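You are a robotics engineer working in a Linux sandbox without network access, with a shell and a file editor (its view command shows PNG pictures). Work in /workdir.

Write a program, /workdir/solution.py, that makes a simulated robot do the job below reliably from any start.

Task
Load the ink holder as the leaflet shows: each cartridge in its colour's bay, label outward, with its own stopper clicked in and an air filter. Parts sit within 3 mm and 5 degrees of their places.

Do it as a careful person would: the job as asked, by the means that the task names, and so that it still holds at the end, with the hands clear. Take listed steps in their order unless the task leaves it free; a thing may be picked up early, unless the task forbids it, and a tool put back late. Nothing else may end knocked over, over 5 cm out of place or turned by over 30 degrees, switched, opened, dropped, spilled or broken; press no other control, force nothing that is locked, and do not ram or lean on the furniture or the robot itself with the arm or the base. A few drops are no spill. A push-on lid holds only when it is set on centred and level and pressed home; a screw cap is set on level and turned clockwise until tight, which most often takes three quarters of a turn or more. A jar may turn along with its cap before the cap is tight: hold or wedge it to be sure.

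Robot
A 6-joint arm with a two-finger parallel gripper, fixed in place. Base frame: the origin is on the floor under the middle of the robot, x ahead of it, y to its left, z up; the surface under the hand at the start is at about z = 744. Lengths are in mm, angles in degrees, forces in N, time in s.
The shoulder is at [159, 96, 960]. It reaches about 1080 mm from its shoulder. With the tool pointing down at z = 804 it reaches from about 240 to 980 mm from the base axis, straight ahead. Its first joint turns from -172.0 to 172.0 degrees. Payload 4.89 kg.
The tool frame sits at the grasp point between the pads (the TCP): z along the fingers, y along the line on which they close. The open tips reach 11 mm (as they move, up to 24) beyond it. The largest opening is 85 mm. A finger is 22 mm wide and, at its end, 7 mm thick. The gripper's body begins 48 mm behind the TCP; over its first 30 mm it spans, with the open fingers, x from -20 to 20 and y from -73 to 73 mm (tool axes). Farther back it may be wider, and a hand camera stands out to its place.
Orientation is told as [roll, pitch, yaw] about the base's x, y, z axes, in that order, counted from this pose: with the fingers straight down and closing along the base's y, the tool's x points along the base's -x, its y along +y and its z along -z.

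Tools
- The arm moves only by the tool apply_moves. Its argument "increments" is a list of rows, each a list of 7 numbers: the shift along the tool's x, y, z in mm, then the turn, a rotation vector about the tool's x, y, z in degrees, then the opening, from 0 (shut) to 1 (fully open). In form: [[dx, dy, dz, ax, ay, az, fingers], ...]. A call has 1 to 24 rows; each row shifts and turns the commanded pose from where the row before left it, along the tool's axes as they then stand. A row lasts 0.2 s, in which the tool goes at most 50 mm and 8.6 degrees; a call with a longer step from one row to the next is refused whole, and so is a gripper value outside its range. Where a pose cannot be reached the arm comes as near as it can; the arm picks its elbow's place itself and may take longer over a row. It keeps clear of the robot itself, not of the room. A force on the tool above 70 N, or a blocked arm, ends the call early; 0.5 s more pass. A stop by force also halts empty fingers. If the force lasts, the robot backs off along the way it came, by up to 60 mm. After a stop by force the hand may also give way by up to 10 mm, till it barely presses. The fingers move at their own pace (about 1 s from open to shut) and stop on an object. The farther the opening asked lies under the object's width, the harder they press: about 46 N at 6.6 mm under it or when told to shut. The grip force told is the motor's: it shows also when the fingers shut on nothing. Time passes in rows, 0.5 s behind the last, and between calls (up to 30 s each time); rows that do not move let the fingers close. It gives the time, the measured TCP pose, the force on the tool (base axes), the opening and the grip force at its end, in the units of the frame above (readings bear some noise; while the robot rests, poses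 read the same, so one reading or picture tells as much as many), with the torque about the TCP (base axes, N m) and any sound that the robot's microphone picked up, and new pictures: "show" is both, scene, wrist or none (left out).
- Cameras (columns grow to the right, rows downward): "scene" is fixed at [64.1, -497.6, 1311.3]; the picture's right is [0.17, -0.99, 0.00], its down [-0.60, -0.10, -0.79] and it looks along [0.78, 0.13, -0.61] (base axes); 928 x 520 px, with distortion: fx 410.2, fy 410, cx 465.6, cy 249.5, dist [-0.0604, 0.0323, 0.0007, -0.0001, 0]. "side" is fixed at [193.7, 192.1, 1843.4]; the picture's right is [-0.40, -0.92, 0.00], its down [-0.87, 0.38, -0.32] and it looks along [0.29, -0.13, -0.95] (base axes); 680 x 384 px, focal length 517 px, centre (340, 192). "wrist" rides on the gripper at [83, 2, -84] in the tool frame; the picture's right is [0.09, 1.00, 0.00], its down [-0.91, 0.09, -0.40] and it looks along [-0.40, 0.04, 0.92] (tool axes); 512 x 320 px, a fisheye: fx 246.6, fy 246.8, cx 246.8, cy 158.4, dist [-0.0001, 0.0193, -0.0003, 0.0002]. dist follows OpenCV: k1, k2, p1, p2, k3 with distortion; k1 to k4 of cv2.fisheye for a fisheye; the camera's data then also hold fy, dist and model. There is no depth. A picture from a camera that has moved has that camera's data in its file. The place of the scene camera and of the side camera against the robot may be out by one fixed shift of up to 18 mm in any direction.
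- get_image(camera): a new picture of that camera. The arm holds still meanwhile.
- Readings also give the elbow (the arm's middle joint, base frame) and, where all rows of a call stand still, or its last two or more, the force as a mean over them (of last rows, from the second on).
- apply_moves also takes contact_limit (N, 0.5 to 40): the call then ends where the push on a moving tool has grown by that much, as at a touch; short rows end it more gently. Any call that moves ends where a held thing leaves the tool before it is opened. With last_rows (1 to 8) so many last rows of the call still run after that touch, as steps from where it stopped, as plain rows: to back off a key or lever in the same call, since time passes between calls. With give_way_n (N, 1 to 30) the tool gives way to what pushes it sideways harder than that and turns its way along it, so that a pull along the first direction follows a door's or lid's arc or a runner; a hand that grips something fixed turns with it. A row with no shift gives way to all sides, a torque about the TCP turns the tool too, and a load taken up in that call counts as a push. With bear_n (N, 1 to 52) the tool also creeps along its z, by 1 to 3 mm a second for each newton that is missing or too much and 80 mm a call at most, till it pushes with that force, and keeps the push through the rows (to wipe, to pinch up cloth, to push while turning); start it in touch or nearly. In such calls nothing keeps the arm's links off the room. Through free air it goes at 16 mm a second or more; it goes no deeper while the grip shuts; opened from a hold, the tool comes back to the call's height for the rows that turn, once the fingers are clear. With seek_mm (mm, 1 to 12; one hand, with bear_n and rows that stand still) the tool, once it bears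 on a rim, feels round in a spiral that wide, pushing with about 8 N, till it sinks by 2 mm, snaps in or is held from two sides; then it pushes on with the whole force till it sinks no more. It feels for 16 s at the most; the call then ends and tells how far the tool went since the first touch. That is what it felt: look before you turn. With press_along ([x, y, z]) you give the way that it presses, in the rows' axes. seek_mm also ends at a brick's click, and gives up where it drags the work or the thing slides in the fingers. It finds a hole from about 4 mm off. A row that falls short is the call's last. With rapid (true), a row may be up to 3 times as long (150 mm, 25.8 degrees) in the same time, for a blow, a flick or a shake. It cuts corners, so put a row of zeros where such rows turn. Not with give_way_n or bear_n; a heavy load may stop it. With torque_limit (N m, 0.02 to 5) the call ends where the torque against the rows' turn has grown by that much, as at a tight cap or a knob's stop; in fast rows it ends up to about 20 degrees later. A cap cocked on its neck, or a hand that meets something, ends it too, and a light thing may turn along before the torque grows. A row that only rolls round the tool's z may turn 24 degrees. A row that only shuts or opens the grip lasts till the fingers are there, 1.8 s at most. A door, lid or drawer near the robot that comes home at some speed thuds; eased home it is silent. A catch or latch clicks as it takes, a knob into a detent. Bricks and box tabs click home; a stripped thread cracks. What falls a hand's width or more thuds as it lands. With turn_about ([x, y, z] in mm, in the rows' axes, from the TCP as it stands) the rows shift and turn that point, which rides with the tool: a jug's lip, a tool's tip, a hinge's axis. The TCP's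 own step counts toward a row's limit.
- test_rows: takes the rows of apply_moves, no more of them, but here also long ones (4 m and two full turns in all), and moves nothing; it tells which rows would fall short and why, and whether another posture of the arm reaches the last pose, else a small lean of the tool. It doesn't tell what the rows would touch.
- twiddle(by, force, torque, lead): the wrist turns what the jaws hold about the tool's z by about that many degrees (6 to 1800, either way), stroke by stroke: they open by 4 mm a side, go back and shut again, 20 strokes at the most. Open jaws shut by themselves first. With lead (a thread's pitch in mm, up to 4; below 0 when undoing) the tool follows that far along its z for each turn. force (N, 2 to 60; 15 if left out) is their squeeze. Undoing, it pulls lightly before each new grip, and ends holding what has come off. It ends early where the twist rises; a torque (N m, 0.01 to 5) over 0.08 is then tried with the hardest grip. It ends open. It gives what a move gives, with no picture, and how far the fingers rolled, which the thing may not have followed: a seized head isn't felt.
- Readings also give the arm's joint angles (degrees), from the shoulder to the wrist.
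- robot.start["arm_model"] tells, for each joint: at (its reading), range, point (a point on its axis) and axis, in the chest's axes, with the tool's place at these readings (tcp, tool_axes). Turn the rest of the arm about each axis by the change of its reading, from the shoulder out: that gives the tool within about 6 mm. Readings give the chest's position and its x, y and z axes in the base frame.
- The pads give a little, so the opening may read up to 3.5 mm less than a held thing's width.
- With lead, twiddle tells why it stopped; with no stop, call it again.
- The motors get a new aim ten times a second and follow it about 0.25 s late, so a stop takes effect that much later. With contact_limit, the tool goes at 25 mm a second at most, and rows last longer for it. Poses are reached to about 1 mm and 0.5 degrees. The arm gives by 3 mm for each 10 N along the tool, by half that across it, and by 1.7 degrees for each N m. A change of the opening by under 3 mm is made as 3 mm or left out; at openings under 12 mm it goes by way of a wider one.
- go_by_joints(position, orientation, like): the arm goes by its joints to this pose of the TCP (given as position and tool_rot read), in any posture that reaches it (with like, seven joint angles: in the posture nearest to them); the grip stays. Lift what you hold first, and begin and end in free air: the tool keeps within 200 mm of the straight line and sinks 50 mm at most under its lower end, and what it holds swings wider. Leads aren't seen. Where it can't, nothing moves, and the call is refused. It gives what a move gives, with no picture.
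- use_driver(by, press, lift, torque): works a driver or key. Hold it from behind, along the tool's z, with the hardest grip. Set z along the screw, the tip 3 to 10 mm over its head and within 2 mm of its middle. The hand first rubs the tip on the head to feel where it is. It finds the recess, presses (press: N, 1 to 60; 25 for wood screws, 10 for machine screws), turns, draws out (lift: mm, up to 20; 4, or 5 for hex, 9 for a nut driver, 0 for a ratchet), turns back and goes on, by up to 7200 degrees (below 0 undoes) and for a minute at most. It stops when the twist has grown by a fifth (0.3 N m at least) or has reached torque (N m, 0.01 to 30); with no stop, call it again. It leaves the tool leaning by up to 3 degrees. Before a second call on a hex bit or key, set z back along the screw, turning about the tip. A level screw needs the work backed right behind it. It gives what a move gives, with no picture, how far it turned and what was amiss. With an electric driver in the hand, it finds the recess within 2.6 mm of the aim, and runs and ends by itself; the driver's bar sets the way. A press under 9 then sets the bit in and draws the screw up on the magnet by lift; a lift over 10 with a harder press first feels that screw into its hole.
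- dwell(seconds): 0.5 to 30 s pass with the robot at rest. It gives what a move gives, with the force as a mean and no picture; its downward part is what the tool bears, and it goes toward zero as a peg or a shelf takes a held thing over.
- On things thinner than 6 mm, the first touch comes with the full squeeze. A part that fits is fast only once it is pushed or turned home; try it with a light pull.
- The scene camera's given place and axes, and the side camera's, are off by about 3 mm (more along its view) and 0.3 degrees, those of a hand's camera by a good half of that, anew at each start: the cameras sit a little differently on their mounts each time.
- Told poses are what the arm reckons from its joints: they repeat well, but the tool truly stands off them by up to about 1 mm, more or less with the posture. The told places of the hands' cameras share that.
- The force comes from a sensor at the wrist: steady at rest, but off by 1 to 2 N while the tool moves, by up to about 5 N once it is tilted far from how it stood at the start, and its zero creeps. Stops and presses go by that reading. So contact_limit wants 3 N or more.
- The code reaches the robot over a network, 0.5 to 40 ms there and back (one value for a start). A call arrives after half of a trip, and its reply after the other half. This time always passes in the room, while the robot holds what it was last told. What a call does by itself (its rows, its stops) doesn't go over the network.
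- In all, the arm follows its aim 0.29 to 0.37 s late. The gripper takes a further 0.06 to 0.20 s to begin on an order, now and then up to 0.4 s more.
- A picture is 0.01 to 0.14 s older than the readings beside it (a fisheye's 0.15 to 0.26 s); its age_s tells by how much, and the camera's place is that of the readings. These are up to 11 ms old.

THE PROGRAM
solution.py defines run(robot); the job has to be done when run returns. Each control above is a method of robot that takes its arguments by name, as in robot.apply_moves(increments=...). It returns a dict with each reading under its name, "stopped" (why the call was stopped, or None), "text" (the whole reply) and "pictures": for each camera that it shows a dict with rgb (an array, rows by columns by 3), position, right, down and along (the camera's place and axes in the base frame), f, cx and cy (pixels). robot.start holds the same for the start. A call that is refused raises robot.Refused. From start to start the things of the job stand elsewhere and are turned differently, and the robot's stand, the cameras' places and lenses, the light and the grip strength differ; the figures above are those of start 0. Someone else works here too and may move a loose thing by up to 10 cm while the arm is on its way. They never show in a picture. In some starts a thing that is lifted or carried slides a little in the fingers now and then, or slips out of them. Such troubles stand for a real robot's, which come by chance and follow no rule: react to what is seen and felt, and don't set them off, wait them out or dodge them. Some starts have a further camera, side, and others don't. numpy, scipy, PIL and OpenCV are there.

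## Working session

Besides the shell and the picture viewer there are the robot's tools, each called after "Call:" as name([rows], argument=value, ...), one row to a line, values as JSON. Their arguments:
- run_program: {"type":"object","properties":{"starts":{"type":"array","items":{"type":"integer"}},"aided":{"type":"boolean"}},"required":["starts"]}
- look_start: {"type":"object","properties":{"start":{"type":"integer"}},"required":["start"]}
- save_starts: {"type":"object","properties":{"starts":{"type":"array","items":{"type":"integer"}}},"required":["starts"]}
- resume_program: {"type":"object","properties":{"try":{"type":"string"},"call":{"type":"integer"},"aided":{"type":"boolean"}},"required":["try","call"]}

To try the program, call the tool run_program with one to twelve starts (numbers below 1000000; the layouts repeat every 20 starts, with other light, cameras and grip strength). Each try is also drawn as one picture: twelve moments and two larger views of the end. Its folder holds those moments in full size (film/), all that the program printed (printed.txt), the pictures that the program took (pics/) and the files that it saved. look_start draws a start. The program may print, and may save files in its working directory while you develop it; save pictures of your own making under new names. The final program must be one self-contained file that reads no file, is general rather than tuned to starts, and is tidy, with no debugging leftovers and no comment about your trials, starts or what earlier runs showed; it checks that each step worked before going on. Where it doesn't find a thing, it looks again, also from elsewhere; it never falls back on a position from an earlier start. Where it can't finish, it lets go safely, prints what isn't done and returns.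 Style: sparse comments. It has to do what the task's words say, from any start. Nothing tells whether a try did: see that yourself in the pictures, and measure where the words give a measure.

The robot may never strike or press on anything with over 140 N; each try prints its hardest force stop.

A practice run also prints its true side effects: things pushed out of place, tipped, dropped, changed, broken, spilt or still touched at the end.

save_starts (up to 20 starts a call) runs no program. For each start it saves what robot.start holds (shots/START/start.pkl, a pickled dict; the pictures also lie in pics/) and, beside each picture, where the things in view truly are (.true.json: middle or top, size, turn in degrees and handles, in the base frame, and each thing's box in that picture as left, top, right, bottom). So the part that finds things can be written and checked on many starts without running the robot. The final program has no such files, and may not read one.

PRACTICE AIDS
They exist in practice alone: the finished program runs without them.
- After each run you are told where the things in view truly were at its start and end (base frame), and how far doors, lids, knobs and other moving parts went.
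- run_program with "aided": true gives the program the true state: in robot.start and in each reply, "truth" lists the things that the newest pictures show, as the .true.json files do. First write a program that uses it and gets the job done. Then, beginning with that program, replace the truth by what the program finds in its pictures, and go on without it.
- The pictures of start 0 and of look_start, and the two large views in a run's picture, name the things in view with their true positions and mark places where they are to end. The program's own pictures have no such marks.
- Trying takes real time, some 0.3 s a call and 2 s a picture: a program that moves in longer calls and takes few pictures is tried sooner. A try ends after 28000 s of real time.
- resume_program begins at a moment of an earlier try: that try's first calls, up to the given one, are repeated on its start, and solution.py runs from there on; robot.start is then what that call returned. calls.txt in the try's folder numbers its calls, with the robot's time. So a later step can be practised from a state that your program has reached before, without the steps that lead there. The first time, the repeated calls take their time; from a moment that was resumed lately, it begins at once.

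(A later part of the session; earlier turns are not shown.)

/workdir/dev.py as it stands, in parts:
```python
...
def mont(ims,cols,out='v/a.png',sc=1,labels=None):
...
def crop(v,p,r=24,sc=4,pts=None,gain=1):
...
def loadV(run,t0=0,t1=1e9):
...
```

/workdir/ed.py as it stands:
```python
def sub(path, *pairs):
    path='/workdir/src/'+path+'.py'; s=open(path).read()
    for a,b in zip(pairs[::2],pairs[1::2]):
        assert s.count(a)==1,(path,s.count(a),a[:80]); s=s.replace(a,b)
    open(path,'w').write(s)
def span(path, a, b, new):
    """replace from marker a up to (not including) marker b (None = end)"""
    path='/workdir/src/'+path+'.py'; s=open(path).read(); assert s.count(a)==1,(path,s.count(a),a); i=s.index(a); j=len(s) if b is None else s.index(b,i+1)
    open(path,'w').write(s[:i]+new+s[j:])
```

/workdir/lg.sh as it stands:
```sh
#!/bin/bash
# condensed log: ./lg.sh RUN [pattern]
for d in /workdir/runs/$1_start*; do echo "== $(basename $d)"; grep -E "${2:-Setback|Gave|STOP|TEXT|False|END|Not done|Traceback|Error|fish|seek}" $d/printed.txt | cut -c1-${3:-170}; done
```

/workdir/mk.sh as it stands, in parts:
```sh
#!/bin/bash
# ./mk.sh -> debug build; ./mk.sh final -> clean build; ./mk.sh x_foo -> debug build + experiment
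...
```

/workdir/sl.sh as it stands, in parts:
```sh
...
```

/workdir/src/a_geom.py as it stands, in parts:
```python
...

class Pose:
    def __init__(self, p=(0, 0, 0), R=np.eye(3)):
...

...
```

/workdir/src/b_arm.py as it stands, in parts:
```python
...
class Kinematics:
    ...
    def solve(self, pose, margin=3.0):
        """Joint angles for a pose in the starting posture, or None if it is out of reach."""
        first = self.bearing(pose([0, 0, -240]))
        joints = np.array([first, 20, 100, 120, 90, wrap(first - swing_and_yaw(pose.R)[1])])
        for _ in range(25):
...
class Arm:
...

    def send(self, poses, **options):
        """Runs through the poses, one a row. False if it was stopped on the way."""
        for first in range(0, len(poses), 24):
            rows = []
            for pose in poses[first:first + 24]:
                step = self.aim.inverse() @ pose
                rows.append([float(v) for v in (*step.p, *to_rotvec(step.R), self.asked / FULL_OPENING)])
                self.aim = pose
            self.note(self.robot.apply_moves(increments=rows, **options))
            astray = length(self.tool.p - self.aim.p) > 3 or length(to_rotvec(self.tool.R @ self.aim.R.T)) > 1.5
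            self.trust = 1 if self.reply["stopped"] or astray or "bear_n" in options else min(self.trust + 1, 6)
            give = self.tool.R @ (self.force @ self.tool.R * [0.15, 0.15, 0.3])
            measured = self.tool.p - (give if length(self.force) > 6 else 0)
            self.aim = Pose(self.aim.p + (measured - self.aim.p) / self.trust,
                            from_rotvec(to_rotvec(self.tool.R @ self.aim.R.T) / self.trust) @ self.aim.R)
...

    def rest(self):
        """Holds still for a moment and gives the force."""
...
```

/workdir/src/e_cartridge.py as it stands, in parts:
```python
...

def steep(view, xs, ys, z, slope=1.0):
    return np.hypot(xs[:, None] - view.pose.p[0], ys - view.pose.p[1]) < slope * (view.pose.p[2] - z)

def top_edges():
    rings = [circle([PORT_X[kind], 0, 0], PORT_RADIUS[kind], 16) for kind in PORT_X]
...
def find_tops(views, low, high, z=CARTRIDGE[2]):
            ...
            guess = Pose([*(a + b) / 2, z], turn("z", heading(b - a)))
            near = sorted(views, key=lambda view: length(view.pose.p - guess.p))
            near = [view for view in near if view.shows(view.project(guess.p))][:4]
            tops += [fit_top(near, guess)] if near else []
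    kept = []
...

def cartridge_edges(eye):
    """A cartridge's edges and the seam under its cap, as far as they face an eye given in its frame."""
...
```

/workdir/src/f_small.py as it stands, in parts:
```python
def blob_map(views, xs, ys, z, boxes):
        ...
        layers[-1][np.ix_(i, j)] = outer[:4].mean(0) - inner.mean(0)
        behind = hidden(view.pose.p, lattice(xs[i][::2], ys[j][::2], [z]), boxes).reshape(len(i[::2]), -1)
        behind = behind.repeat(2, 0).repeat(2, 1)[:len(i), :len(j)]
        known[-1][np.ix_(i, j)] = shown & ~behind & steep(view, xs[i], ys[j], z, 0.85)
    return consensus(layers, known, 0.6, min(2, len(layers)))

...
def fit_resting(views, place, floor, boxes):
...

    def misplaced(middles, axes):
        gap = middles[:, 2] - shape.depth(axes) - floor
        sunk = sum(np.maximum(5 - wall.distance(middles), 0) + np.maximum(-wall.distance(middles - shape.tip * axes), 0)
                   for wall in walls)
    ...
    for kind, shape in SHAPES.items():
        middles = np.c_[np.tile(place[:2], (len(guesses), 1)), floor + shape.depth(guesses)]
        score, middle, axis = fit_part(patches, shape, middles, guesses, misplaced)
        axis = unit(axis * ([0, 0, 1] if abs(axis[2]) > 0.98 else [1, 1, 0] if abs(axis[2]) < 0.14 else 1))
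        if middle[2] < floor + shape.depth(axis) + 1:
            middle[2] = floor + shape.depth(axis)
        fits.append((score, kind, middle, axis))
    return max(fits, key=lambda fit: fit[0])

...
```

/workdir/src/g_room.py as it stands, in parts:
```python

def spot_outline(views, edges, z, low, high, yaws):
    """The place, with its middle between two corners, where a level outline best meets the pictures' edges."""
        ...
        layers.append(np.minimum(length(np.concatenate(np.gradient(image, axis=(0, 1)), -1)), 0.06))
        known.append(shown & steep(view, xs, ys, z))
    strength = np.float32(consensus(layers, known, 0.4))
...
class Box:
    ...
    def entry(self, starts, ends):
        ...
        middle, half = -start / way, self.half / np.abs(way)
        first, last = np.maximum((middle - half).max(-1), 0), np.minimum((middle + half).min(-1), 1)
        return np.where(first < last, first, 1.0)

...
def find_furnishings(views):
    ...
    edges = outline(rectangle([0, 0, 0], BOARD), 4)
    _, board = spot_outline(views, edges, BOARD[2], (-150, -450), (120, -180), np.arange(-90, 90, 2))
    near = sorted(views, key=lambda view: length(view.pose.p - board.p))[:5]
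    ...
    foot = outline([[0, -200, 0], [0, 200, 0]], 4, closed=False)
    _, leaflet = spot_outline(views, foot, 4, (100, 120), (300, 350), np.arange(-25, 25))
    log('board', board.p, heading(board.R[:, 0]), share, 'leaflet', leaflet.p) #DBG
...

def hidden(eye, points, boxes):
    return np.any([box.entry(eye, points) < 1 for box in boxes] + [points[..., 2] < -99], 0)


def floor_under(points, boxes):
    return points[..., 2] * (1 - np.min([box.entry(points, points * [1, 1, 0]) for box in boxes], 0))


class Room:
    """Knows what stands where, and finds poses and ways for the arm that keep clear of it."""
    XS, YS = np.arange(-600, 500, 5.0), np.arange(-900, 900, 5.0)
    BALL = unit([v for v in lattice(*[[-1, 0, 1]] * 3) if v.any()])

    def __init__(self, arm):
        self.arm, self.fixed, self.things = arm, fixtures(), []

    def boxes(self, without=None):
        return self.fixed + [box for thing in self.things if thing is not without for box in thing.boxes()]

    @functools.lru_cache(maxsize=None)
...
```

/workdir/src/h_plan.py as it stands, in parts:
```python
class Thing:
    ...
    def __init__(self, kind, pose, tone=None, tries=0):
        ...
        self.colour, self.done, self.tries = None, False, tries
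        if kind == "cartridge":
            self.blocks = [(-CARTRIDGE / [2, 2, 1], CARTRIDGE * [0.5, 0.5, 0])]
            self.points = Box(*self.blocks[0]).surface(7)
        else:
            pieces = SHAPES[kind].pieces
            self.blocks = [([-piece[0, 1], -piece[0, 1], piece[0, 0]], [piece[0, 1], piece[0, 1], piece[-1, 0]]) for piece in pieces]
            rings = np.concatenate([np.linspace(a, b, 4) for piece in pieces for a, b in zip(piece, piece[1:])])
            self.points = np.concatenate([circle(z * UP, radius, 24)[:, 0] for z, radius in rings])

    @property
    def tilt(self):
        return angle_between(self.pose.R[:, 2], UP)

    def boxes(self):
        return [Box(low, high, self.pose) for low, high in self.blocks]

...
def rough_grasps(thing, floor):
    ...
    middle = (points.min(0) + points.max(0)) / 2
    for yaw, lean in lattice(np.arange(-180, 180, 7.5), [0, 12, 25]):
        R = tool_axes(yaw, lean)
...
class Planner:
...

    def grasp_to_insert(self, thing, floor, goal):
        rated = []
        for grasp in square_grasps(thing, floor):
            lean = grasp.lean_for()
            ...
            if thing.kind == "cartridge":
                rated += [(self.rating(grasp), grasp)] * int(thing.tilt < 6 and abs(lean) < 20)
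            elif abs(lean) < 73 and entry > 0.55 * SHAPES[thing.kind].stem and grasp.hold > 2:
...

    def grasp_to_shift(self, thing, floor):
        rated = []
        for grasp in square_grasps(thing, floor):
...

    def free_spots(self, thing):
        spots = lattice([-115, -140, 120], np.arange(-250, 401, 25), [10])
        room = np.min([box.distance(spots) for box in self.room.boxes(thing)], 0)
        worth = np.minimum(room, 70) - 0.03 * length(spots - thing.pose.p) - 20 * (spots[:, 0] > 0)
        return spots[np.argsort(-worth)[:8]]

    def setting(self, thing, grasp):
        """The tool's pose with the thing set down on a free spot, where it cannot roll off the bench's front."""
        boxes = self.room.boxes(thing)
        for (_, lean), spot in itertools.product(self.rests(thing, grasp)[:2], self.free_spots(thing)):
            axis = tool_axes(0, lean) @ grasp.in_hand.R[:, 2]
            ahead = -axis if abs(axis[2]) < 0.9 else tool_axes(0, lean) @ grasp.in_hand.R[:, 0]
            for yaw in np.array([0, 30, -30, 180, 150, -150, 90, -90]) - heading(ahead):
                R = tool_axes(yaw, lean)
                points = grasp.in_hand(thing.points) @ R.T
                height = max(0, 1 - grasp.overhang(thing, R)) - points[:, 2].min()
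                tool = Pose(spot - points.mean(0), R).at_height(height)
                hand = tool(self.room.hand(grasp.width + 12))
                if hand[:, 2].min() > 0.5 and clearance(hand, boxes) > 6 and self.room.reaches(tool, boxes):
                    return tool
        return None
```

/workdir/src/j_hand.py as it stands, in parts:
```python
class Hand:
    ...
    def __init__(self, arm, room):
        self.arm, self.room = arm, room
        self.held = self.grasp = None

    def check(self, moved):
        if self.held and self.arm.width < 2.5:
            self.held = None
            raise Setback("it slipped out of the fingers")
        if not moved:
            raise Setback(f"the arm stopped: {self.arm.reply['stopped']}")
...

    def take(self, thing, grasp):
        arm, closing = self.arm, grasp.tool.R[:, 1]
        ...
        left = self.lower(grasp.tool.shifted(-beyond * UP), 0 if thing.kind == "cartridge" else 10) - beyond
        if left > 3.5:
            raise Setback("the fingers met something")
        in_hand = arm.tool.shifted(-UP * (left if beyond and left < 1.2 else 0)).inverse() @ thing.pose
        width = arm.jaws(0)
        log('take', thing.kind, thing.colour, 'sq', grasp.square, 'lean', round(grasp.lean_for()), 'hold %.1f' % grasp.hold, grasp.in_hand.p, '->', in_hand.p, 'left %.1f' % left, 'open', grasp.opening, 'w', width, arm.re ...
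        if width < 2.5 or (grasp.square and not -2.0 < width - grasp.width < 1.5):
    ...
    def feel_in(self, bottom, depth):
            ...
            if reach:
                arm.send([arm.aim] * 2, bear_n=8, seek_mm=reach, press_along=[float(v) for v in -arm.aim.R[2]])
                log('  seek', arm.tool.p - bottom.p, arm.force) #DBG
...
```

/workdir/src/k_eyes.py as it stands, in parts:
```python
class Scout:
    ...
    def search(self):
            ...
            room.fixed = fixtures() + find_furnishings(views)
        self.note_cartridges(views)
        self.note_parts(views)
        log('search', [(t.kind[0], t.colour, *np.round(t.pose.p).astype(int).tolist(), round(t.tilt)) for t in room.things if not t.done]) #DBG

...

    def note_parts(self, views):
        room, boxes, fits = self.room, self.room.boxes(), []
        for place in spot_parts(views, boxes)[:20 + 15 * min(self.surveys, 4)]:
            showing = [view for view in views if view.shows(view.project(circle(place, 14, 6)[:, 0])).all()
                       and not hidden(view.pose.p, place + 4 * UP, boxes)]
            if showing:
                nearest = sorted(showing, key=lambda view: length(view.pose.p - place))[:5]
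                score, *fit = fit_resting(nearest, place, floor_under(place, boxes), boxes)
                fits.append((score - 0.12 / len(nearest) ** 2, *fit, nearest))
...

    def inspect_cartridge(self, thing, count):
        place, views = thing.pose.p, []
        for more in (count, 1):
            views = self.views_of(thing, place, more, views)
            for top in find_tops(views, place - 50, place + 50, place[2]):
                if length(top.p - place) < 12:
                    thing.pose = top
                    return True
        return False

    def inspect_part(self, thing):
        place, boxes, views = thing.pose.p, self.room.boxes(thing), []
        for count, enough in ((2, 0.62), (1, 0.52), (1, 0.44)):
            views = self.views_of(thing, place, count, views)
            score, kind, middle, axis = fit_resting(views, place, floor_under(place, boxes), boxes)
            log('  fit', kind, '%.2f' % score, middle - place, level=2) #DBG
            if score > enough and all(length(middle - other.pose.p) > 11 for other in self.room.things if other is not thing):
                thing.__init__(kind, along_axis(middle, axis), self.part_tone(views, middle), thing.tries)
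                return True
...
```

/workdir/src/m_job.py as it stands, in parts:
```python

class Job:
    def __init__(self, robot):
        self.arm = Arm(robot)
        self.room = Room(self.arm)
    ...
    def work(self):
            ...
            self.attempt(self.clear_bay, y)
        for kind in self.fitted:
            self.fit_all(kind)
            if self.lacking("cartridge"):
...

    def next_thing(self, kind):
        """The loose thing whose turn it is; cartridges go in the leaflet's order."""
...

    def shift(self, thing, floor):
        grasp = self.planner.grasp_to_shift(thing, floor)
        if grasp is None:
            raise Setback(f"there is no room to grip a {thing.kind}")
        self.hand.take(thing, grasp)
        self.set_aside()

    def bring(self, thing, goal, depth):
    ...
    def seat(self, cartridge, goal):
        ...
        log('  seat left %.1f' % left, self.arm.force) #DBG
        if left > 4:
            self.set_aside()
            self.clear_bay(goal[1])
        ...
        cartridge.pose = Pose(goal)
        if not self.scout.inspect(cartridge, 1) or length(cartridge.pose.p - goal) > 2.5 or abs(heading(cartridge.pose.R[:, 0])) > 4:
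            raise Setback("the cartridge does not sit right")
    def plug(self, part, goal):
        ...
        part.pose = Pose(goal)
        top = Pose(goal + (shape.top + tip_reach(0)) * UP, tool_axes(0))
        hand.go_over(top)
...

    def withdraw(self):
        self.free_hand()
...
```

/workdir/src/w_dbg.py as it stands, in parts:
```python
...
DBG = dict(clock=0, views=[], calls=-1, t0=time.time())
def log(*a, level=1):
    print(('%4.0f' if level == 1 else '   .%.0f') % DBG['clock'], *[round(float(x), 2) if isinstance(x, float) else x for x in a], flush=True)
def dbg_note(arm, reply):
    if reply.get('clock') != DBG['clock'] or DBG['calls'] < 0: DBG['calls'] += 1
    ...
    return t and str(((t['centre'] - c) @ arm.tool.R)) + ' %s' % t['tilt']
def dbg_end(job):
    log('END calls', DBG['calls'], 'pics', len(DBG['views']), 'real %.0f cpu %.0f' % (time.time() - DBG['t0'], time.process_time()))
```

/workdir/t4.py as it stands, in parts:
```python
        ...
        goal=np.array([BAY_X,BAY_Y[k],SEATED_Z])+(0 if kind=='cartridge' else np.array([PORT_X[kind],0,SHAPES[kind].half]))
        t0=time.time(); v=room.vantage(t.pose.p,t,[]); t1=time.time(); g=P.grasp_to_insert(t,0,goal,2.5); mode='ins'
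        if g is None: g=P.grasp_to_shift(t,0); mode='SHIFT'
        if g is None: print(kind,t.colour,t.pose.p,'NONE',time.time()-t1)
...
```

View /workdir/v/a.png

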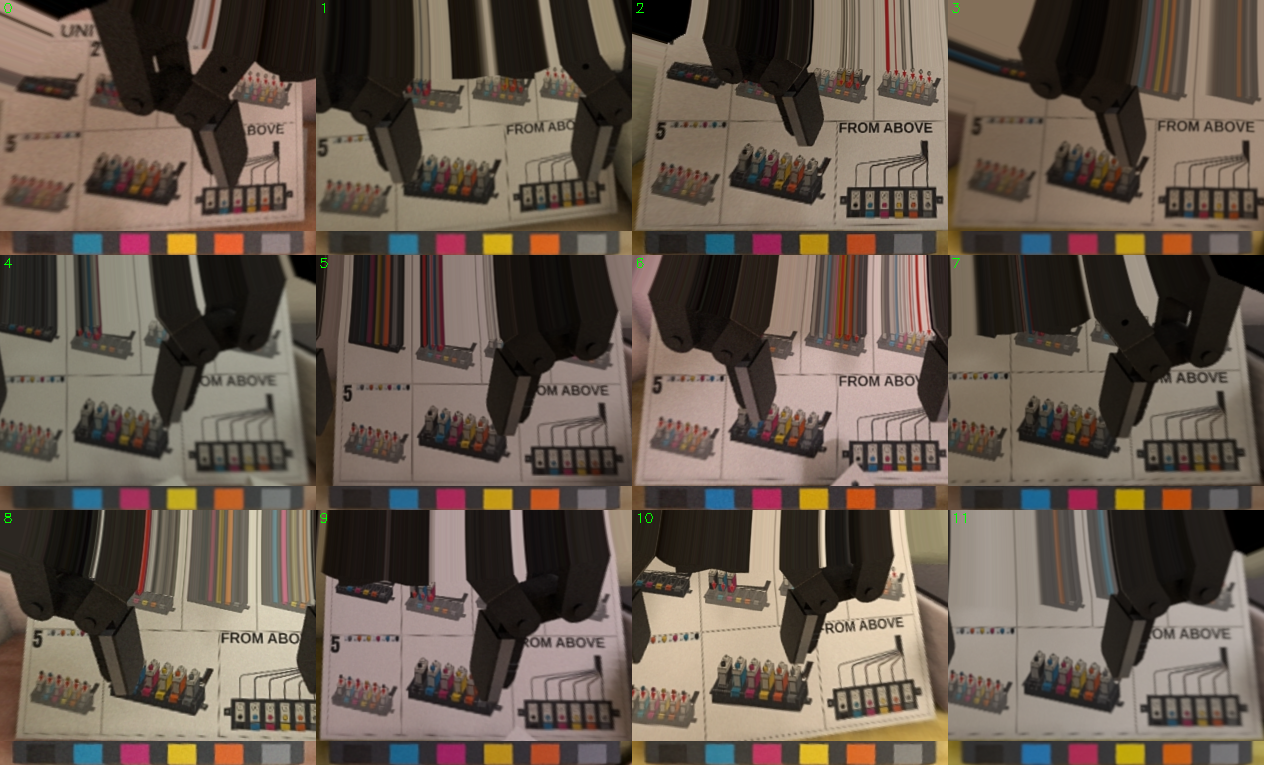

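```bash
cd /workdir; ./sl.sh 021 201 280 620 'search' 200; ./sl.sh 021 208 270 620 search 200; OMP_NUM_THREADS=1 python - <<'EOF'
from dev import *
ims=[]
for s,t in ((201,291),(208,275)):
    V=loadV(f'021_start{s}',t,700)[:21]
    c=[t for v in V for t in v.truth if 'magenta' in t['name'] and 'cart' in t['name']][0]; print(c)
    W=sorted([v for v in V if v.shows(v.project(c['centre']))],key=lambda v:length(v.pose.p-c['centre']))[:5]
    ims+=[crop(v,c['centre'],80,1) for v in W]
mont(ims,5,sc=1.5)
EOF
```

```text
 370 search [('c', 'orange', -136, 56, 95, 0), ('c', 'grey', 38, 388, 95, 0), ('c', 'yellow', -158, 191, 95, 0), ('f', None, -199, -64, 18, 0), ('f', None, -147, -322, 18, 0), ('s', 'orange', 25, -169
 475 search [('c', 'orange', -136, 56, 95, 0), ('c', 'grey', 38, 388, 95, 0), ('c', 'yellow', -158, 191, 95, 0), ('f', None, 144, -170, 18, 0), ('f', None, -147, -322, 20, 0), ('f', None, 77, -11, 18,
 583 search [('c', 'orange', -136, 56, 95, 0), ('c', 'yellow', -158, 191, 95, 0), ('c', 'grey', 38, 388, 95, 0), ('f', None, -198, -64, 19, 0), ('f', None, -147, -322, 18, 0), ('f', None, 144, -170, 1
 356 search [('c', 'grey', -125, 180, 95, 0), ('c', 'orange', -1, 309, 95, 0), ('c', 'yellow', -206, 104, 95, 0), ('f', None, -144, -304, 18, 0), ('f', None, -42, -190, 18, 0), ('f', None, -143, 60, 1
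 462 search [('c', 'yellow', -205, 104, 95, 0), ('c', 'orange', -1, 308, 95, 0), ('c', 'grey', -125, 180, 95, 0), ('f', None, -41, -191, 18, 0), ('f', None, 155, -296, 18, 0), ('f', None, -144, -305, 
 573 search [('c', 'orange', -1, 309, 95, 0), ('c', 'grey', -125, 180, 95, 0), ('c', 'yellow', -205, 104, 95, 0), ('f', None, -183, -133, 18, 0), ('f', None, -143, 60, 18, 0), ('f', None, -41, -190, 1
{'name': 'magenta ink cartridge', 'centre': array([120.39, 151.13,  14.09]), 'size': [28.0, 56.0, 95.0], 'yaw': 155.0, 'tilt': 90, 'foot_top_z': [741.0, 769.0]}
{'name': 'magenta ink cartridge', 'centre': array([161.4 , 146.57,  13.62]), 'size': [28.0, 56.0, 95.0], 'yaw': -87.0, 'tilt': 90, 'foot_top_z': [740.0, 768.0]}
```

View /workdir/v/a.png

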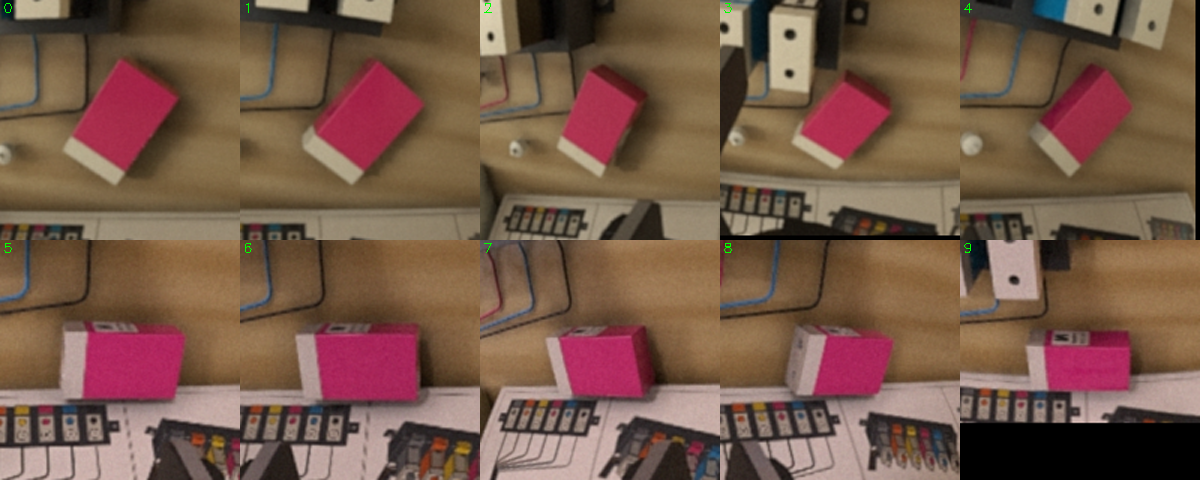

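```bash
cd /workdir && cp -r src src_021 && python - <<'EOF'
from ed import *
span('g_room','def spot_outline','BOARD = ','''def spot_outline(views, edges, z, low, high, yaws, boxes=()):
    """The place, with its middle between two corners, where a level outline best meets the pictures' edges."""
    size = int(length(edges[:, 0]).max() / 2) + 2
    xs, ys = (np.arange(low[k] - 2 * size, high[k] + 2 * size, 2.0) for k in (0, 1))
    layers, known = [], []
    for view in views:
        image, shown = plan_view(view, tones(view.rgb), Pose(z * UP), xs, ys)
        layers.append(np.minimum(length(np.concatenate(np.gradient(image, axis=(0, 1)), -1)), 0.06))
        known.append(shown & overlooked(view, xs, ys, z, boxes))
    strength = np.float32(consensus(layers, known, 0.4))
    matches = []
    for yaw in yaws:
        pattern = np.zeros((2 * size + 1,) * 2, np.float32)
        i, j = (np.round(edges[:, 0] @ turn("z", yaw).T / 2).astype(int) + size).T[:2]
        pattern[i, j] = 1
        pattern = cv2.GaussianBlur(pattern, (0, 0), 1) - cv2.GaussianBlur(pattern, (0, 0), 4) / 2
        score = cv2.matchTemplate(strength, pattern, cv2.TM_CCORR)
        i, j = np.unravel_index(score.argmax(), score.shape)
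        matches.append((score[i, j], Pose([xs[i + size], ys[j + size], z], turn("z", yaw))))
    return max(matches, key=first)[1]


''')
sub('g_room','_, board = spot_outline','board = spot_outline','_, leaflet = spot_outline','leaflet = spot_outline')
sub('a_geom','class Pose:','''def first(items):
    return items[0]


class Pose:''')
span('e_cartridge','def steep','def top_edges','''def hidden(eye, points, boxes):
    return np.any([box.entry(eye, points) < 1 for box in boxes] + [np.zeros(np.shape(points)[:-1], bool)], 0)


def overlooked(view, xs, ys, z, boxes=(), slope=1.0):
    """The places of a level plane that a view looks down on steeply, with no box in between."""
    places = lattice(xs[::2], ys[::2], [z]).reshape(len(xs[::2]), -1, 3)
    seen = length((places - view.pose.p)[..., :2]) < slope * (view.pose.p[2] - z)
    seen[seen] = ~hidden(view.pose.p, places[seen], boxes)
    return seen.repeat(2, 0).repeat(2, 1)[:len(xs), :len(ys)]


def nearest_views(views, place, radius, count, boxes=()):
    showing = [view for view in views if view.shows(view.project(circle(place, radius, 6)[:, 0])).all()
               and not hidden(view.pose.p, place + 4 * UP, boxes)]
    return sorted(showing, key=lambda view: length(view.pose.p - place))[:count]


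''')
sub('e_cartridge','steep(view, xs, ys, z))','overlooked(view, xs, ys, z))',
'''            near = sorted(views, key=lambda view: length(view.pose.p - guess.p))
            near = [view for view in near if view.shows(view.project(guess.p))][:4]
''','''            near = nearest_views(views, guess.p, 0, 4)
''')
span('g_room','def hidden(','def floor_under','')
sub('f_small','''        behind = hidden(view.pose.p, lattice(xs[i][::2], ys[j][::2], [z]), boxes).reshape(len(i[::2]), -1)
        behind = behind.repeat(2, 0).repeat(2, 1)[:len(i), :len(j)]
        known[-1][np.ix_(i, j)] = shown & ~behind & steep(view, xs[i], ys[j], z, 0.85)
''','''        known[-1][np.ix_(i, j)] = shown & overlooked(view, xs[i], ys[j], z, boxes, 0.85)
''')
sub('b_arm','first = self.bearing','bearing = self.bearing','np.array([first, 20, 100, 120, 90, wrap(first - ','np.array([bearing, 20, 100, 120, 90, wrap(bearing - ')
sub('g_room','first, last = np.maximum','enters, leaves = np.maximum','np.where(first < last, first, 1.0)','np.where(enters < leaves, enters, 1.0)')
span('b_arm','    def send(','            astray =','''    def send(self, poses, **options):
        """Runs through the poses, one a row where a row can go that far. False if it was stopped on the way."""
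        poses = list(poses)
        while poses:
            rows, aim = [], self.aim
            while poses and len(rows) < 24:
                step = aim.inverse() @ poses[0]
                parts = int(max(length(step.p) / 49.5, length(to_rotvec(step.R)) / 8.5)) + 1
                shift, spin = step.p / parts, to_rotvec(step.R) / parts
                rows.append([float(v) for v in (*shift, *spin, self.asked / FULL_OPENING)])
                aim = poses.pop(0) if parts == 1 else aim @ Pose(shift, from_rotvec(spin))
            self.note(self.robot.apply_moves(increments=rows, **options))
            self.aim = aim
''')
open('src/g_tumbled.py','w').write('''

class Wireframe:
    """Scores poses of a cartridge, given by middles and quaternions, by how its edges run along the pictures'."""
    MIDDLE = -CARTRIDGE[2] / 2 * UP

    def __init__(self, views, place, boxes):
        self.views, self.fields = views, []
        self.edges = cartridge_frame(16) - self.MIDDLE
        self.outward = np.trunc(self.edges[:, 0] / CARTRIDGE * 2.001)
        for view in views:
            rows, columns = view.covered.shape
            pixels = lattice(np.arange(rows), np.arange(columns))[:, ::-1].reshape(rows, columns, 2)
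            before = view.pose.p + view.ray(pixels[::4, ::4]) * (length(place - view.pose.p) - 25)
            behind = cv2.resize(np.uint8(hidden(view.pose.p, before, boxes)), (columns, rows))
            in_sight = view.shows(pixels) & (behind == 0)
            field = edge_field(cv2.GaussianBlur(tones(view.rgb), (0, 0), 0.8))
            sharp = np.float32(np.dstack([field * in_sight[..., None], in_sight]))
            self.fields.append((sharp, cv2.GaussianBlur(sharp, (0, 0), 3.0)))

    def score(self, middles, quaternions, rough):
        R, met, seen, facing_all = Rotation.from_quat(quaternions).as_matrix(), 0, 0, 0
        points = middles[:, None] + self.edges.reshape(-1, 3) @ R.swapaxes(1, 2)
        for view, fields in zip(self.views, self.fields):
            eyes = (view.pose.p - middles)[:, None] @ R
            facing = np.any((eyes - self.edges[:, 0]) * self.outward > 0, -1)
            pixels = view.project(points)
            doubled = -((pixels[:, 1::2] - pixels[:, ::2]) @ [1, 1j]) ** 2
            field = sample(fields[int(rough)], pixels[:, ::2]) * facing[..., None]
            met += ((field[..., 0] * doubled.real + field[..., 1] * doubled.imag) / (abs(doubled) + 1e-12)).sum(1)
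            seen, facing_all = seen + field[..., 2].sum(1), facing_all + facing.sum(1)
        sunk = np.maximum(np.abs(R[:, 2]) @ CARTRIDGE / 2 - middles[:, 2] - 2, 0)
        return met / (0.6 * seen + 0.4 * facing_all + 1) - 0.01 * sunk


def fit_fallen(views, near, boxes):
    """A cartridge lying anyhow near a pose of its middle: (score, pose)."""
    random, count = np.random.default_rng(0), 12000
    angles = random.uniform(0, 360, (count, 3))
    square = random.random((count, 2)) < 0.7
    angles[:, :2] = np.where(square, np.round(angles[:, :2] / 90) * 90, angles[:, :2])
    turns = Rotation.from_euler("zyz", angles, degrees=True)
    middles = near.p + random.normal(size=(count, 3)) * 13
    floors = floor_under(near.p + 100 * UP, boxes) * random.integers(2, size=count)
    middles[:, 2] = floors + np.abs(turns.as_matrix()[:, 2]) @ CARTRIDGE / 2
    wires = Wireframe(views, near.p, boxes)
    order = np.argsort(-wires.score(middles, turns.as_quat(), True))[:150]
    score, middle, quaternion = climb(wires.score, np.r_[[near.p], middles[order]],
                                      np.r_[[Rotation.from_matrix(near.R).as_quat()], turns.as_quat()[order]], 1.5)
    R = Rotation.from_quat(quaternion).as_matrix()
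    ends = [Pose(middle, R @ turn("x", flip)) @ Pose(-wires.MIDDLE) for flip in (0, 180)]
    seen = [body_tone(views, pose, boxes) for pose in ends]
    return score, ends[np.argmin([-0.1 if tone is None else tone[0] for tone in seen])]


def spot_fallen(views, colours, white, boxes):
    """Poses of middles near which a fallen cartridge of these colours may lie, by its colour and its outline."""
    xs, ys = (np.arange(low, high, 4.0) for low, high in zip(*BENCH))
    for R in (turn("y", 90) @ turn("z", 90), turn("y", 90)):
        size = np.abs(R @ CARTRIDGE)
        layers, known = [], []
        for view in views:
            image, shown = plan_view(view, tones(view.rgb), Pose(size * UP), xs, ys)
            layers.append(np.maximum(1 - colour_gaps(image - white)[..., colours].min(-1), 0))
            known.append(shown & overlooked(view, xs, ys, size[2], boxes))
        places, _ = peaks(ndimage.gaussian_filter(consensus(layers, known, 0.3), 4), xs, ys, 40, 0.1)
        yield from (Pose([*place, size[2] / 2], R) for place in places[:len(colours)])
        face = spot_outline(views, outline(rectangle([0, 0, 0], size), 2), size[2], *BENCH, range(0, 180, 3), boxes)
        yield face @ Pose(-size * UP / 2, R)
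''')
span('e_cartridge','def cartridge_edges',None,'''def cartridge_frame(spacing):
    """A cartridge's edges and the seam under its cap."""
    rings = [outline(rectangle(-z * UP, CARTRIDGE), spacing, trim=4) for z in (0, CAP, CARTRIDGE[2])]
    posts = [outline([corner, corner - CARTRIDGE * UP], spacing, False, 4) for corner in rectangle(0, CARTRIDGE)]
    return np.concatenate(rings + posts)


def cartridge_edges(eye):
    """The edges that face an eye given in the cartridge's frame, and which of their sides is brighter."""
    edges = cartridge_frame(4)
    outward = np.trunc((edges[:, 0] / CARTRIDGE + UP / 2) * 2.001)
    edges = edges[np.any((eye - edges[:, 0]) * outward > 0, -1)]
    ports = port_edges()[:None if eye[2] > 0 else 0]
    return np.r_[ports, edges], np.r_[-np.ones(len(ports)), np.zeros(len(edges))]
''')
span('e_cartridge','def top_edges','LEVEL =','''def port_edges():
    return np.concatenate([circle([PORT_X[kind], 0, 0], PORT_RADIUS[kind], 16) for kind in PORT_X])


def top_edges():
    ports, rim = port_edges(), outline(rectangle(0, CARTRIDGE), 4, trim=3)
    return np.r_[ports, rim], np.r_[-np.ones(len(ports)), np.zeros(len(rim))]


''')
EOF
cat > t5.py <<'EOF'
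from dev import *
def truthboxes(V,skip):
    T={t['name']:t for v in V for t in v.truth if 'cartridge' in t['name']}
    B=fixtures()+find_furnishings(V)
    for n,t in T.items():
        if t['tilt']<3: B+=Thing('cartridge',Pose(t['centre']+47.5*UP,turn('z',t['yaw']+90+heading(V[0].base.R[:,0])))).boxes()
    return T,B
if __name__=='__main__':
  for s,t in ((201,291),(208,275),(208,380)):
    V=loadV(f'021_start{s}',t,700)[:21]; T,B=truthboxes(V,'')
    c=T['magenta ink cartridge']['centre']; t0=time.time()
    k=T['black ink cartridge']['centre']+47.5*UP; white=tone_at(nearest_views(V,k,5,1)[0],k[None])
    for near in spot_fallen(V,[2],white,B):
        t1=time.time(); sc,p=fit_fallen(nearest_views(V,near.p,20,4,B),near,B)
        print(s,near.p-c,'%.2f'%sc,p([0,0,-47.5])-c,p.R[:,2],'t %.1f %.1f'%(t1-t0,time.time()-t1)); t0=time.time()
EOF
OMP_NUM_THREADS=1 python t5.py
```

```text
   0 board [  -4.05 -284.81   21.5 ] -0.04 0.91 leaflet [212. 180.   4.]
201 [-6.39  4.87 -0.09] 0.63 [ 0.    0.78 -1.02] [ 0.85 -0.52 -0.  ] t 0.4 1.0
201 [-0.39 -1.13 -0.09] 0.63 [ 0.1   0.46 -0.7 ] [ 0.85 -0.53 -0.  ] t 1.1 0.9
201 [-18.39   4.87  13.91] 0.62 [-0.45  1.19  0.14] [ 0.85 -0.52 -0.  ] t 0.3 0.9
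201 [  55.61 -339.13   13.91] 0.60 [  89.65 -350.47   35.74] [-0.52 -0.11  0.85] t 1.0 1.0
   0 board [  -3.19 -284.59   21.5 ] 0.08 0.97 leaflet [190. 208.   4.]
208 [0.6  9.43 0.38] 0.61 [ 0.03 -0.63 -0.13] [-0.04 -1.    0.01] t 0.3 1.0
208 [ 0.6  -0.57  0.38] 0.61 [ 0.24 -0.4  -0.43] [-0.03 -1.    0.01] t 1.1 0.9
208 [-15.4    5.43  14.38] 0.60 [ 0.32  0.04 -0.33] [-0.03 -1.    0.  ] t 0.3 0.9
208 [-199.4   -42.57   14.38] 0.00 [-199.4   -42.57   14.38] [0.05 1.   0.  ] t 1.0 0.1
   0 board [  -3.04 -284.86   21.5 ] 0.12 0.96 leaflet [190. 214.   4.]
208 [0.6  5.43 0.38] 0.61 [ 0.4  -0.83  0.21] [-0.02 -1.    0.02] t 0.3 0.9
208 [ 0.6  -0.57  0.38] 0.62 [ 0.25 -0.57  0.24] [-0.03 -1.    0.02] t 1.1 0.9
208 [-15.4    9.43  14.38] 0.62 [ 0.49 -0.41 -0.5 ] [-0.03 -1.    0.02] t 0.3 0.9
208 [-161.4  -104.57   14.38] 0.00 [-161.4  -104.57   14.38] [-1.    0.05  0.  ] t 1.0 0.1
```

```bash
cd /workdir && python - <<'EOF'
from ed import *
# logging to a file
span('w_dbg','def log(','def dbg_note','''import builtins, os
def log(*a, level=1):
    with (open('log.txt', 'a') if not os.path.exists('dev.py') else open('/dev/stdout', 'a')) as f:
        builtins.print(('%4.0f' if level == 1 else '   .%.0f') % DBG['clock'], *[round(float(x), 2) if isinstance(x, float) else x for x in a], file=f)
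def print(*a, **k):
    if os.path.exists('dev.py') or not str(a[0]).startswith('Setback'): builtins.print(*a, **k, flush=True)
    if not os.path.exists('dev.py'): log(*a)
''')
sub('../lg.sh'[:0]+'w_dbg',"def dbg_end(job):\n","def dbg_end(job):\n    job.arm.look()\n")
# small parts sunk in ports
span('f_small','    def misplaced(middles','        sunk = sum(','''    def resting(axes):
        in_port = (floor > SEATED_Z - 2) & (abs(axes[..., 2]) > 0.95)
        return floor + np.where(in_port, shape.half, shape.depth(axes))

    def misplaced(middles, axes):
        gap = middles[:, 2] - resting(axes)
''')
sub('f_small','floor + shape.depth(guesses)]','resting(guesses)]','''        if middle[2] < floor + shape.depth(axis) + 1:
            middle[2] = floor + shape.depth(axis)
''','''        if middle[2] < resting(axis) + 1:
            middle[2] = resting(axis)
''','max(fits, key=lambda fit: fit[0])','max(fits, key=first)')
# planner
sub('h_plan','np.arange(-180, 180, 7.5), [0, 12, 25])','np.arange(-180, 180, 7.5), [0, 9, 18, 27, 36])',
'''    def boxes(self):
        return [Box(low, high, self.pose)''','''    @property
    def middle(self):
        return self.pose(self.points.mean(0)) if self.kind == "cartridge" else self.pose.p

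    def boxes(self):
        return [Box(low, high, self.pose)''')
span('h_plan','    def free_spots',None,'''    def free_spots(self, thing):
        spots = lattice([-145, -110], np.arange(-350, 401, 25), [10])
        room = np.min([box.distance(spots) - 0.3 * min(box.top, 100) for box in self.room.boxes(thing)], 0)
        worth = np.minimum(room, 70) - 0.03 * length(spots - thing.middle) - 15 * (spots[:, 0] > -120)
        return spots[np.argsort(-worth)[:10]]

    def setting(self, thing, grasp):
        """The tool's pose with the thing set down on a free spot, so that it cannot roll off the bench's front."""
        boxes = self.room.boxes(thing)
        for _, lean in self.rests(thing, grasp)[:2]:
            axes = tool_axes(0, lean) @ grasp.in_hand.R
            ahead = axes[:, 0] if abs(axes[2, 2]) > 0.9 else -axes[:, 2]
            bearings = [0, 25, -25, 50, -50, 90, -90]
            if thing.kind == "cartridge":
                bearings = [0, 180, 90, -90] if abs(axes[2, 2]) > 0.9 else [90, -90, 45, -45]
            for bearing, spot in itertools.product(bearings, self.free_spots(thing)):
                R = tool_axes(bearing - heading(ahead), lean)
                points = grasp.in_hand(thing.points) @ R.T
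                height = max(0, 1 - grasp.overhang(thing, R)) - points[:, 2].min()
                tool = Pose(spot - points.mean(0), R).at_height(height)
                hand = tool(self.room.hand(grasp.width + 12))
                clear = hand[:, 2].min() > 0.5 and clearance(np.r_[hand, points + tool.p], boxes) > 6
                if clear and self.room.reaches(tool, boxes):
                    return tool
        return None

    def dragging(self, thing):
        """The shut hand's pose on top of a thing, and the way along which it draws the thing clear."""
        boxes, points = self.room.boxes(thing), thing.pose(thing.points)
        walls = [box for box in boxes if box.top > points[:, 2].min() + 6]
        top = np.r_[thing.middle[:2], floor_under(thing.middle + 100 * UP, thing.boxes())]
        ways = [way for way in circle(0, 60, 16)[:, 0] if (points + way)[:, 0].min() > BENCH[0][0] + 30]
        ways.sort(key=lambda way: -sum(clearance(points + way * share, walls, 80) / share for share in (0.3, 1)))
        for way, (lean, yaw) in itertools.product(ways[:3], lattice([0, 15, 30], np.arange(0, 360, 30))):
            R = tool_axes(yaw, lean)
            tool = Pose(top - R @ [11 * np.sign(lean), 0, tip_reach(0)], R)
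            if all(clearance(pose(self.room.hand(0)), boxes) > 4 and self.room.reaches(pose, boxes)
                   for pose in (tool, tool.shifted(way / 2), tool.shifted(way))):
                return tool, way
        raise Setback(f"there is no room to grip a {thing.kind}")
''')
# hand
sub('j_hand','self.held = self.grasp = None','self.held = self.grasp = None\n        self.losses = []',
'''            self.held = None
            raise Setback("it slipped''','''            self.held = None
            self.losses.append(self.arm.tool)
            raise Setback("it slipped''',
'''        if left > 3.5:
''','''        if left > 3.5:
            log('met', left, arm.tool.p, swing_and_yaw(arm.tool.R), arm.force, arm.reply['stopped']) #DBG
''',
'        width = arm.jaws(0)\n        log(','        width = self.close()\n        log(',
'''    def take(self''','''    def close(self):
        """Shuts the fingers in steps, so that they cannot wedge a thing hard against another. Gives their width."""
        arm, opening = self.arm, self.arm.asked
        while arm.asked > 0:
            arm.jaws(0 if arm.width > arm.asked + 3 or arm.asked < 14 else arm.asked - 10)
            if length(arm.force) > 30:
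                arm.jaws(opening)
                raise Setback("the fingers jammed")
        return arm.width

    def drag(self, tool, way):
        arm = self.arm
        arm.jaws(0)
        self.go_over(tool)
        left = self.lower(tool.shifted(-5 * UP), 12)
        if 1 < left < 12:
            arm.move(arm.aim.shifted(way), step=4, bear_n=5, press_along=arm.downward())
        log('drag', way, 'left %.1f' % left, arm.tool.p - tool.p, arm.force) #DBG
        arm.move(arm.aim.shifted(30 * UP), step=10)

    def take(self''',
'press_along=[float(v) for v in -arm.aim.R[2]]','press_along=arm.downward()')
sub('b_arm','    def rest(self):','''    def downward(self):
        return [float(v) for v in -self.aim.R[2]]

    def rest(self):''')
# eyes
sub('k_eyes','''        self.note_parts(views)
        log(''','''        self.note_fallen(views)
        self.note_parts(views)
        log(''',
'''            showing = [view for view in views if view.shows(view.project(circle(place, 14, 6)[:, 0])).all()
                       and not hidden(view.pose.p, place + 4 * UP, boxes)]
            if showing:
                nearest = sorted(showing, key=lambda view: length(view.pose.p - place))[:5]
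''','''            nearest = nearest_views(views, place, 14, 5, boxes)
            if nearest:
''',
'    def note_parts(self, views):','''    def note_fallen(self, views):
        room = self.room
        known = [thing.colour for thing in room.things if thing.kind == "cartridge"]
        missing = [k for k, colour in enumerate(COLOURS) if colour not in known]
        if len(known) >= 6 or self.white is None:
            return
        boxes, fits = room.boxes(), []
        for near in [tool.at_height(50) for tool in self.hand.losses[-1:]] + list(spot_fallen(views, missing, self.white, boxes)):
            nearest = nearest_views(views, near.p + 20 * UP, 20, 5, boxes)
            if len(nearest) > 1:
                score, pose = fit_fallen(nearest, near, boxes)
                tone = body_tone(nearest, pose, boxes)
                fits += [] if tone is None else [(score - 0.3 * colour_gaps(tone)[missing].min(), Thing("cartridge", pose, tone))]
                log('fallen?', near.p, '%.2f' % score, pose.p, pose.R[:, 2], tone) #DBG
        for score, thing in sorted(fits, key=first, reverse=True):
            if score > 0.3 and self.count("cartridge") < 6 and clearance(thing.middle[None], room.boxes()) > 8:
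                room.things.append(thing)
        self.name_colours("cartridge")

    def note_parts(self, views):''')
span('k_eyes','    def inspect_cartridge','    def inspect_part','''    def inspect_cartridge(self, thing, count):
        place, boxes, views = thing.pose.p, self.room.boxes(thing), []
        for more in (count, 1) if thing.tilt < 3 else ():
            views = self.views_of(thing, place, more, views)
            for top in find_tops(views, place - 50, place + 50, place[2]):
                if length(top.p - place) < 12:
                    thing.pose = top
                    return True
        views = views or self.views_of(thing, thing.middle + 15 * UP, 3)
        score, pose = fit_fallen(views, Pose(thing.middle, thing.pose.R), boxes)
        tone = body_tone(views, pose, boxes)
        log('  fallen %.2f' % score, pose.p - place, tone) #DBG
        if score < 0.4 or tone is None or colour_gaps(tone)[COLOURS.index(thing.colour)] > 0.6:
            return False
        thing.pose = pose
        return True

''')
# job
sub('m_job','''        for kind in self.fitted:
            self.fit_all(kind)''','''        for part in [thing for thing in self.room.things if thing.kind != "cartridge"]:
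            self.attempt(self.fetch_out, part)
        for kind in (*self.fitted, "filter"):
            self.fit_all(kind)''',
'    def next_thing','''    def hemmed_in(self, part):
        """Whether the hand cannot take a part straight to its port once the steps before it are done."""
        earlier = [Thing(kind, Pose(place_of(kind, colour))) for colour in COLOURS
                   for kind in itertools.takewhile(part.kind.__ne__, self.fitted)]
        self.room.things += earlier
        grasp = self.planner.grasp_to_insert(part, place_of(part.kind, part.colour or COLOURS[2]))
        del self.room.things[-len(earlier):]
        return grasp is None

    def fetch_out(self, part):
        if self.hemmed_in(part) and self.scout.inspect(part) and self.hemmed_in(part):
            self.shift(part)

    def next_thing''',
'''        if kind == "cartridge":
            goal = np.array([BAY_X, BAY_Y[COLOURS.index(colour)], SEATED_Z])
        else:
            goal = self.fitted["cartridge"][colour].pose([PORT_X[kind], 0, SHAPES[kind].half])
        floor = floor_under(thing.pose(thing.points.mean(0)), self.room.boxes(thing))
        grasp = self.planner.grasp_to_insert(thing, floor, goal)
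        if grasp is None:
            return self.shift(thing, floor)
        self.hand.take(thing, grasp)
        (self.seat if kind == "cartridge" else self.plug)(thing, goal)
''','''        goal = place_of(kind, colour, self.fitted["cartridge"].get(colour))
        if not thing.sits_at(goal):
            grasp = self.planner.grasp_to_insert(thing, goal)
            if grasp is None:
                return self.shift(thing)
            self.hand.take(thing, grasp)
            (self.seat if kind == "cartridge" else self.plug)(thing, goal)
        if kind != "cartridge":
            self.press_home(thing, goal)
''',
'''    def shift(self, thing, floor):
        grasp = self.planner.grasp_to_shift(thing, floor)
        if grasp is None:
            raise Setback(f"there is no room to grip a {thing.kind}")
        self.hand.take(thing, grasp)
        self.set_aside()
''','''    def shift(self, thing):
        grasp = self.planner.grasp_to_shift(thing)
        if grasp:
            self.hand.take(thing, grasp)
            self.set_aside()
        else:
            tool, way = self.planner.dragging(thing)
            self.hand.drag(tool, way)
            thing.pose = thing.pose.shifted(way)
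''',
'        if left > 4:\n','        if left > 11:\n',
'length(cartridge.pose.p - goal) > 2.5 or abs(heading(cartridge.pose.R[:, 0])) > 4:','not cartridge.sits_at(goal):',
'\n\nclass Job:','''

def place_of(kind, colour, cartridge=None):
    top = cartridge.pose if cartridge else Pose([BAY_X, BAY_Y[COLOURS.index(colour)], SEATED_Z])
    return top.p if kind == "cartridge" else top([PORT_X[kind], 0, SHAPES[kind].half])


class Job:''')
span('m_job','        top = Pose(goal + (shape.top','    def withdraw','''
    def press_home(self, part, goal):
        arm, hand = self.arm, self.hand
        top = Pose(goal + (SHAPES[part.kind].top + tip_reach(0)) * UP, tool_axes(0))
        hand.go_over(top)
        arm.jaws(0)
        left = hand.lower(top.shifted(-2 * UP), 10) - 2
        if part.kind == "stopper":
            pressed = left < 4 and hand.push(60, 4, lambda: any("snap" in line for line in arm.heard))
        else:
            pressed = left < 11 and hand.push(40, max(left, 0) + 4)
        height = arm.tool.p[2] - top.p[2]
        log('  press touch %.1f end %.1f' % (left, height), arm.force, arm.heard) #DBG
        arm.move(arm.aim.shifted(40 * UP), step=15)
        if not (pressed and -3.5 < height < 2):
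            raise Setback(f"the {part.kind} did not go home")

''')
sub('h_plan','def grasp_to_insert(self, thing, floor, goal):\n        rated = []\n        for grasp in square_grasps(thing, floor):','def floor(self, thing):\n        return min(floor_under(thing.middle, self.room.boxes(thing)), max(thing.pose(thing.points)[:, 2].min(), 0) + 1)\n\n    def grasp_to_insert(self, thing, goal):\n        rated = []\n        for grasp in square_grasps(thing, self.floor(thing)):',
'def grasp_to_shift(self, thing, floor):\n        rated = []','def grasp_to_shift(self, thing):\n        rated, floor = [], self.floor(thing)',
'int(thing.tilt < 6 and abs(lean) < 20)','int(thing.tilt < 0.1 and abs(lean) < 20)',
'''    def boxes(self):
        return [Box(low, high, self.pose)''','''    def sits_at(self, place):
        turned = abs(heading(self.pose.R[:, 0])) if self.kind == "cartridge" else 0
        return length(self.pose.p - place) < 2.5 and max(self.tilt, turned) < 4

    def boxes(self):
        return [Box(low, high, self.pose)''')
EOF
sed -i 's#$d/printed.txt#$d/log.txt#; s/|False|/|inspect False|/; s/|fish|seek}/|drag|met }/' lg.sh
cat > src/x_chaos.py <<'EOF'


CH = dict(rng=None, n=0)
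_go = Hand.go_over
def chaos_go(self, target):
    if CH['rng'] is None: CH['rng'] = np.random.default_rng(int(abs(self.arm.base.p.sum()) * 1000))
    r, arm = CH['rng'], self.arm
    if self.held and self.held.kind == 'cartridge' and CH['n'] < 4 and r.random() < 0.6:
        CH['n'] += 1
        body = np.r_[self.room.hand(round(arm.width)), self.grasp.in_hand(self.held.points)]
        route = self.room.route(arm.aim, target, body, self.room.boxes(), low=True)
        route = route[:r.integers(len(route) // 3 + 1, len(route) + 1)]
        self.check(arm.move(*route, step=22))
        if r.random() < 0.85:
            axis = (arm.tool @ self.grasp.in_hand).R[:, int(r.random() < 0.3)] * r.choice([-1, 1])
            self.check(arm.move(Pose(arm.aim.p, from_rotvec(axis * (17 if abs(axis @ arm.tool.R[:, 1]) < .5 else 30)) @ arm.aim.R)))
        log('CHAOS drop', self.held.colour, arm.tool.p)
        arm.jaws(arm.width + 25); arm.move(arm.aim.shifted(30 * UP)); arm.jaws(0)
        self.check(True)
    return _go(self, target)
Hand.go_over = chaos_go
_fit = Job.fit_all
Job.fit_all = lambda self, kind: _fit(self, kind) if kind == 'cartridge' else None
EOF
sed -i 's/P.grasp_to_insert(t,0,goal,2.5)/P.grasp_to_insert(t,goal)/; s/P.grasp_to_shift(t,0)/P.grasp_to_shift(t)/' t4.py
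cat > t6.py <<'EOF'
from t4 import *
for s in map(int,sys.argv[1:]):
    job=world(s); P=job.planner; room=job.room; t0=time.time()
    H=[t for t in room.things if t.kind!='cartridge' and job.hemmed_in(t)]
    print(s,'hemmed',time.time()-t0)
    for t in H:
        t0=time.time(); g=P.grasp_to_shift(t); print('  ',t.kind,t.pose.p,round(t.tilt),g and (g.square,round(g.hold,1),g.width,P.setting(t,g).p),round(time.time()-t0,1))
    c=[t for t in room.things if t.kind=='cartridge'][0]
    for p,R in (([120,151,14],turn('z',-30)@turn("y", 90) @ turn("z", 90)),([76,20,14],turn('z',90)@turn("y", 90) @ turn("z", 90)),([-100,20,28],turn("y", 90))):
        c.pose=Pose(p,R)@Pose([0,0,47.5]); t0=time.time(); g=P.grasp_to_shift(c)
        if g: e=P.setting(c,g); print('  lying',p,g.width,g.in_hand.p,swing_and_yaw(g.tool.R),(e@g.in_hand).R[:,2],e.p,time.time()-t0)
        else: tool,way=P.dragging(c); print('  drag',p,tool.p,swing_and_yaw(tool.R),way,time.time()-t0)
EOF
OMP_NUM_THREADS=1 python t6.py 106 108 2>&1 | grep -v -E 'search|fits' | cut -c1-200
```

```text
   0 board [ -27.1 -287.9   21.5] -31.03 0.96 leaflet [204. 188.   4.]
106 hemmed 2.971637487411499
   stopper [-97.3  39.9   7.5] 90 (False, 4, 20.5, array([-150.1,   55.3,   26.7])) 3.3
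   stopper [-55.2   2.6   8.5] 79 (False, np.float64(2.7), 21.0, array([-150.2, -337.3,   27.5])) 3.4
  drag [120, 151, 14] [117.4 151.   54.5] (array([  0., -30.,   0.]), 0.0) [-55.4  23.    0. ] 0.18872857093811035
  drag [76, 20, 14] [76.  20.  52.2] (array([ 0., -0.,  0.]), 29.999999999999996) [60.  0.  0.] 0.14786958694458008
  lying [-100, 20, 28] 28.0 [-19.3   0.    8.7] (array([ 0., 15., -0.]), 0.0) [-0. -1.  0.] [-145.   218.9   41.4] 0.11120963096618652
   0 board [  -2.7 -285.    21.5] 0.17 0.88 leaflet [190. 216.   4.]
108 hemmed 3.0933339595794678
   stopper [ 154.5 -183.2    7.5] 90 (True, np.float64(3.9), 15.0, array([-153.2, -200. ,   28.9])) 0.7
   stopper [-53.5 -70.1   7.5] 90 (False, 4, 21.0, array([-113.2,  390.3,   26.7])) 2.0
  lying [120, 151, 14] 56.0 [-43.3  -0.   36.5] (array([-15., -26.,   0.]), -29.999999999999993) [ 0. -1. -0.] [-145.   383.2   23.9] 0.09468507766723633
  drag [76, 20, 14] [76.  20.  52.2] (array([ 0., -0.,  0.]), 0.0) [60.  0.  0.] 0.12490081787109375
  lying [-100, 20, 28] 28.0 [-35.4   0.  -21.5] (array([ 0., 45., -0.]), 0.0) [0. 0. 1.] [-154.8  375.    54.8] 0.047566890716552734
```

```bash
cd /workdir && python - <<'EOF'
from ed import *
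sub('h_plan','np.minimum(room, 70) - 0.03 * length','np.minimum(room, 55) - 0.06 * length')
EOF
./mk.sh x_chaos
```

```text
(no output)
```

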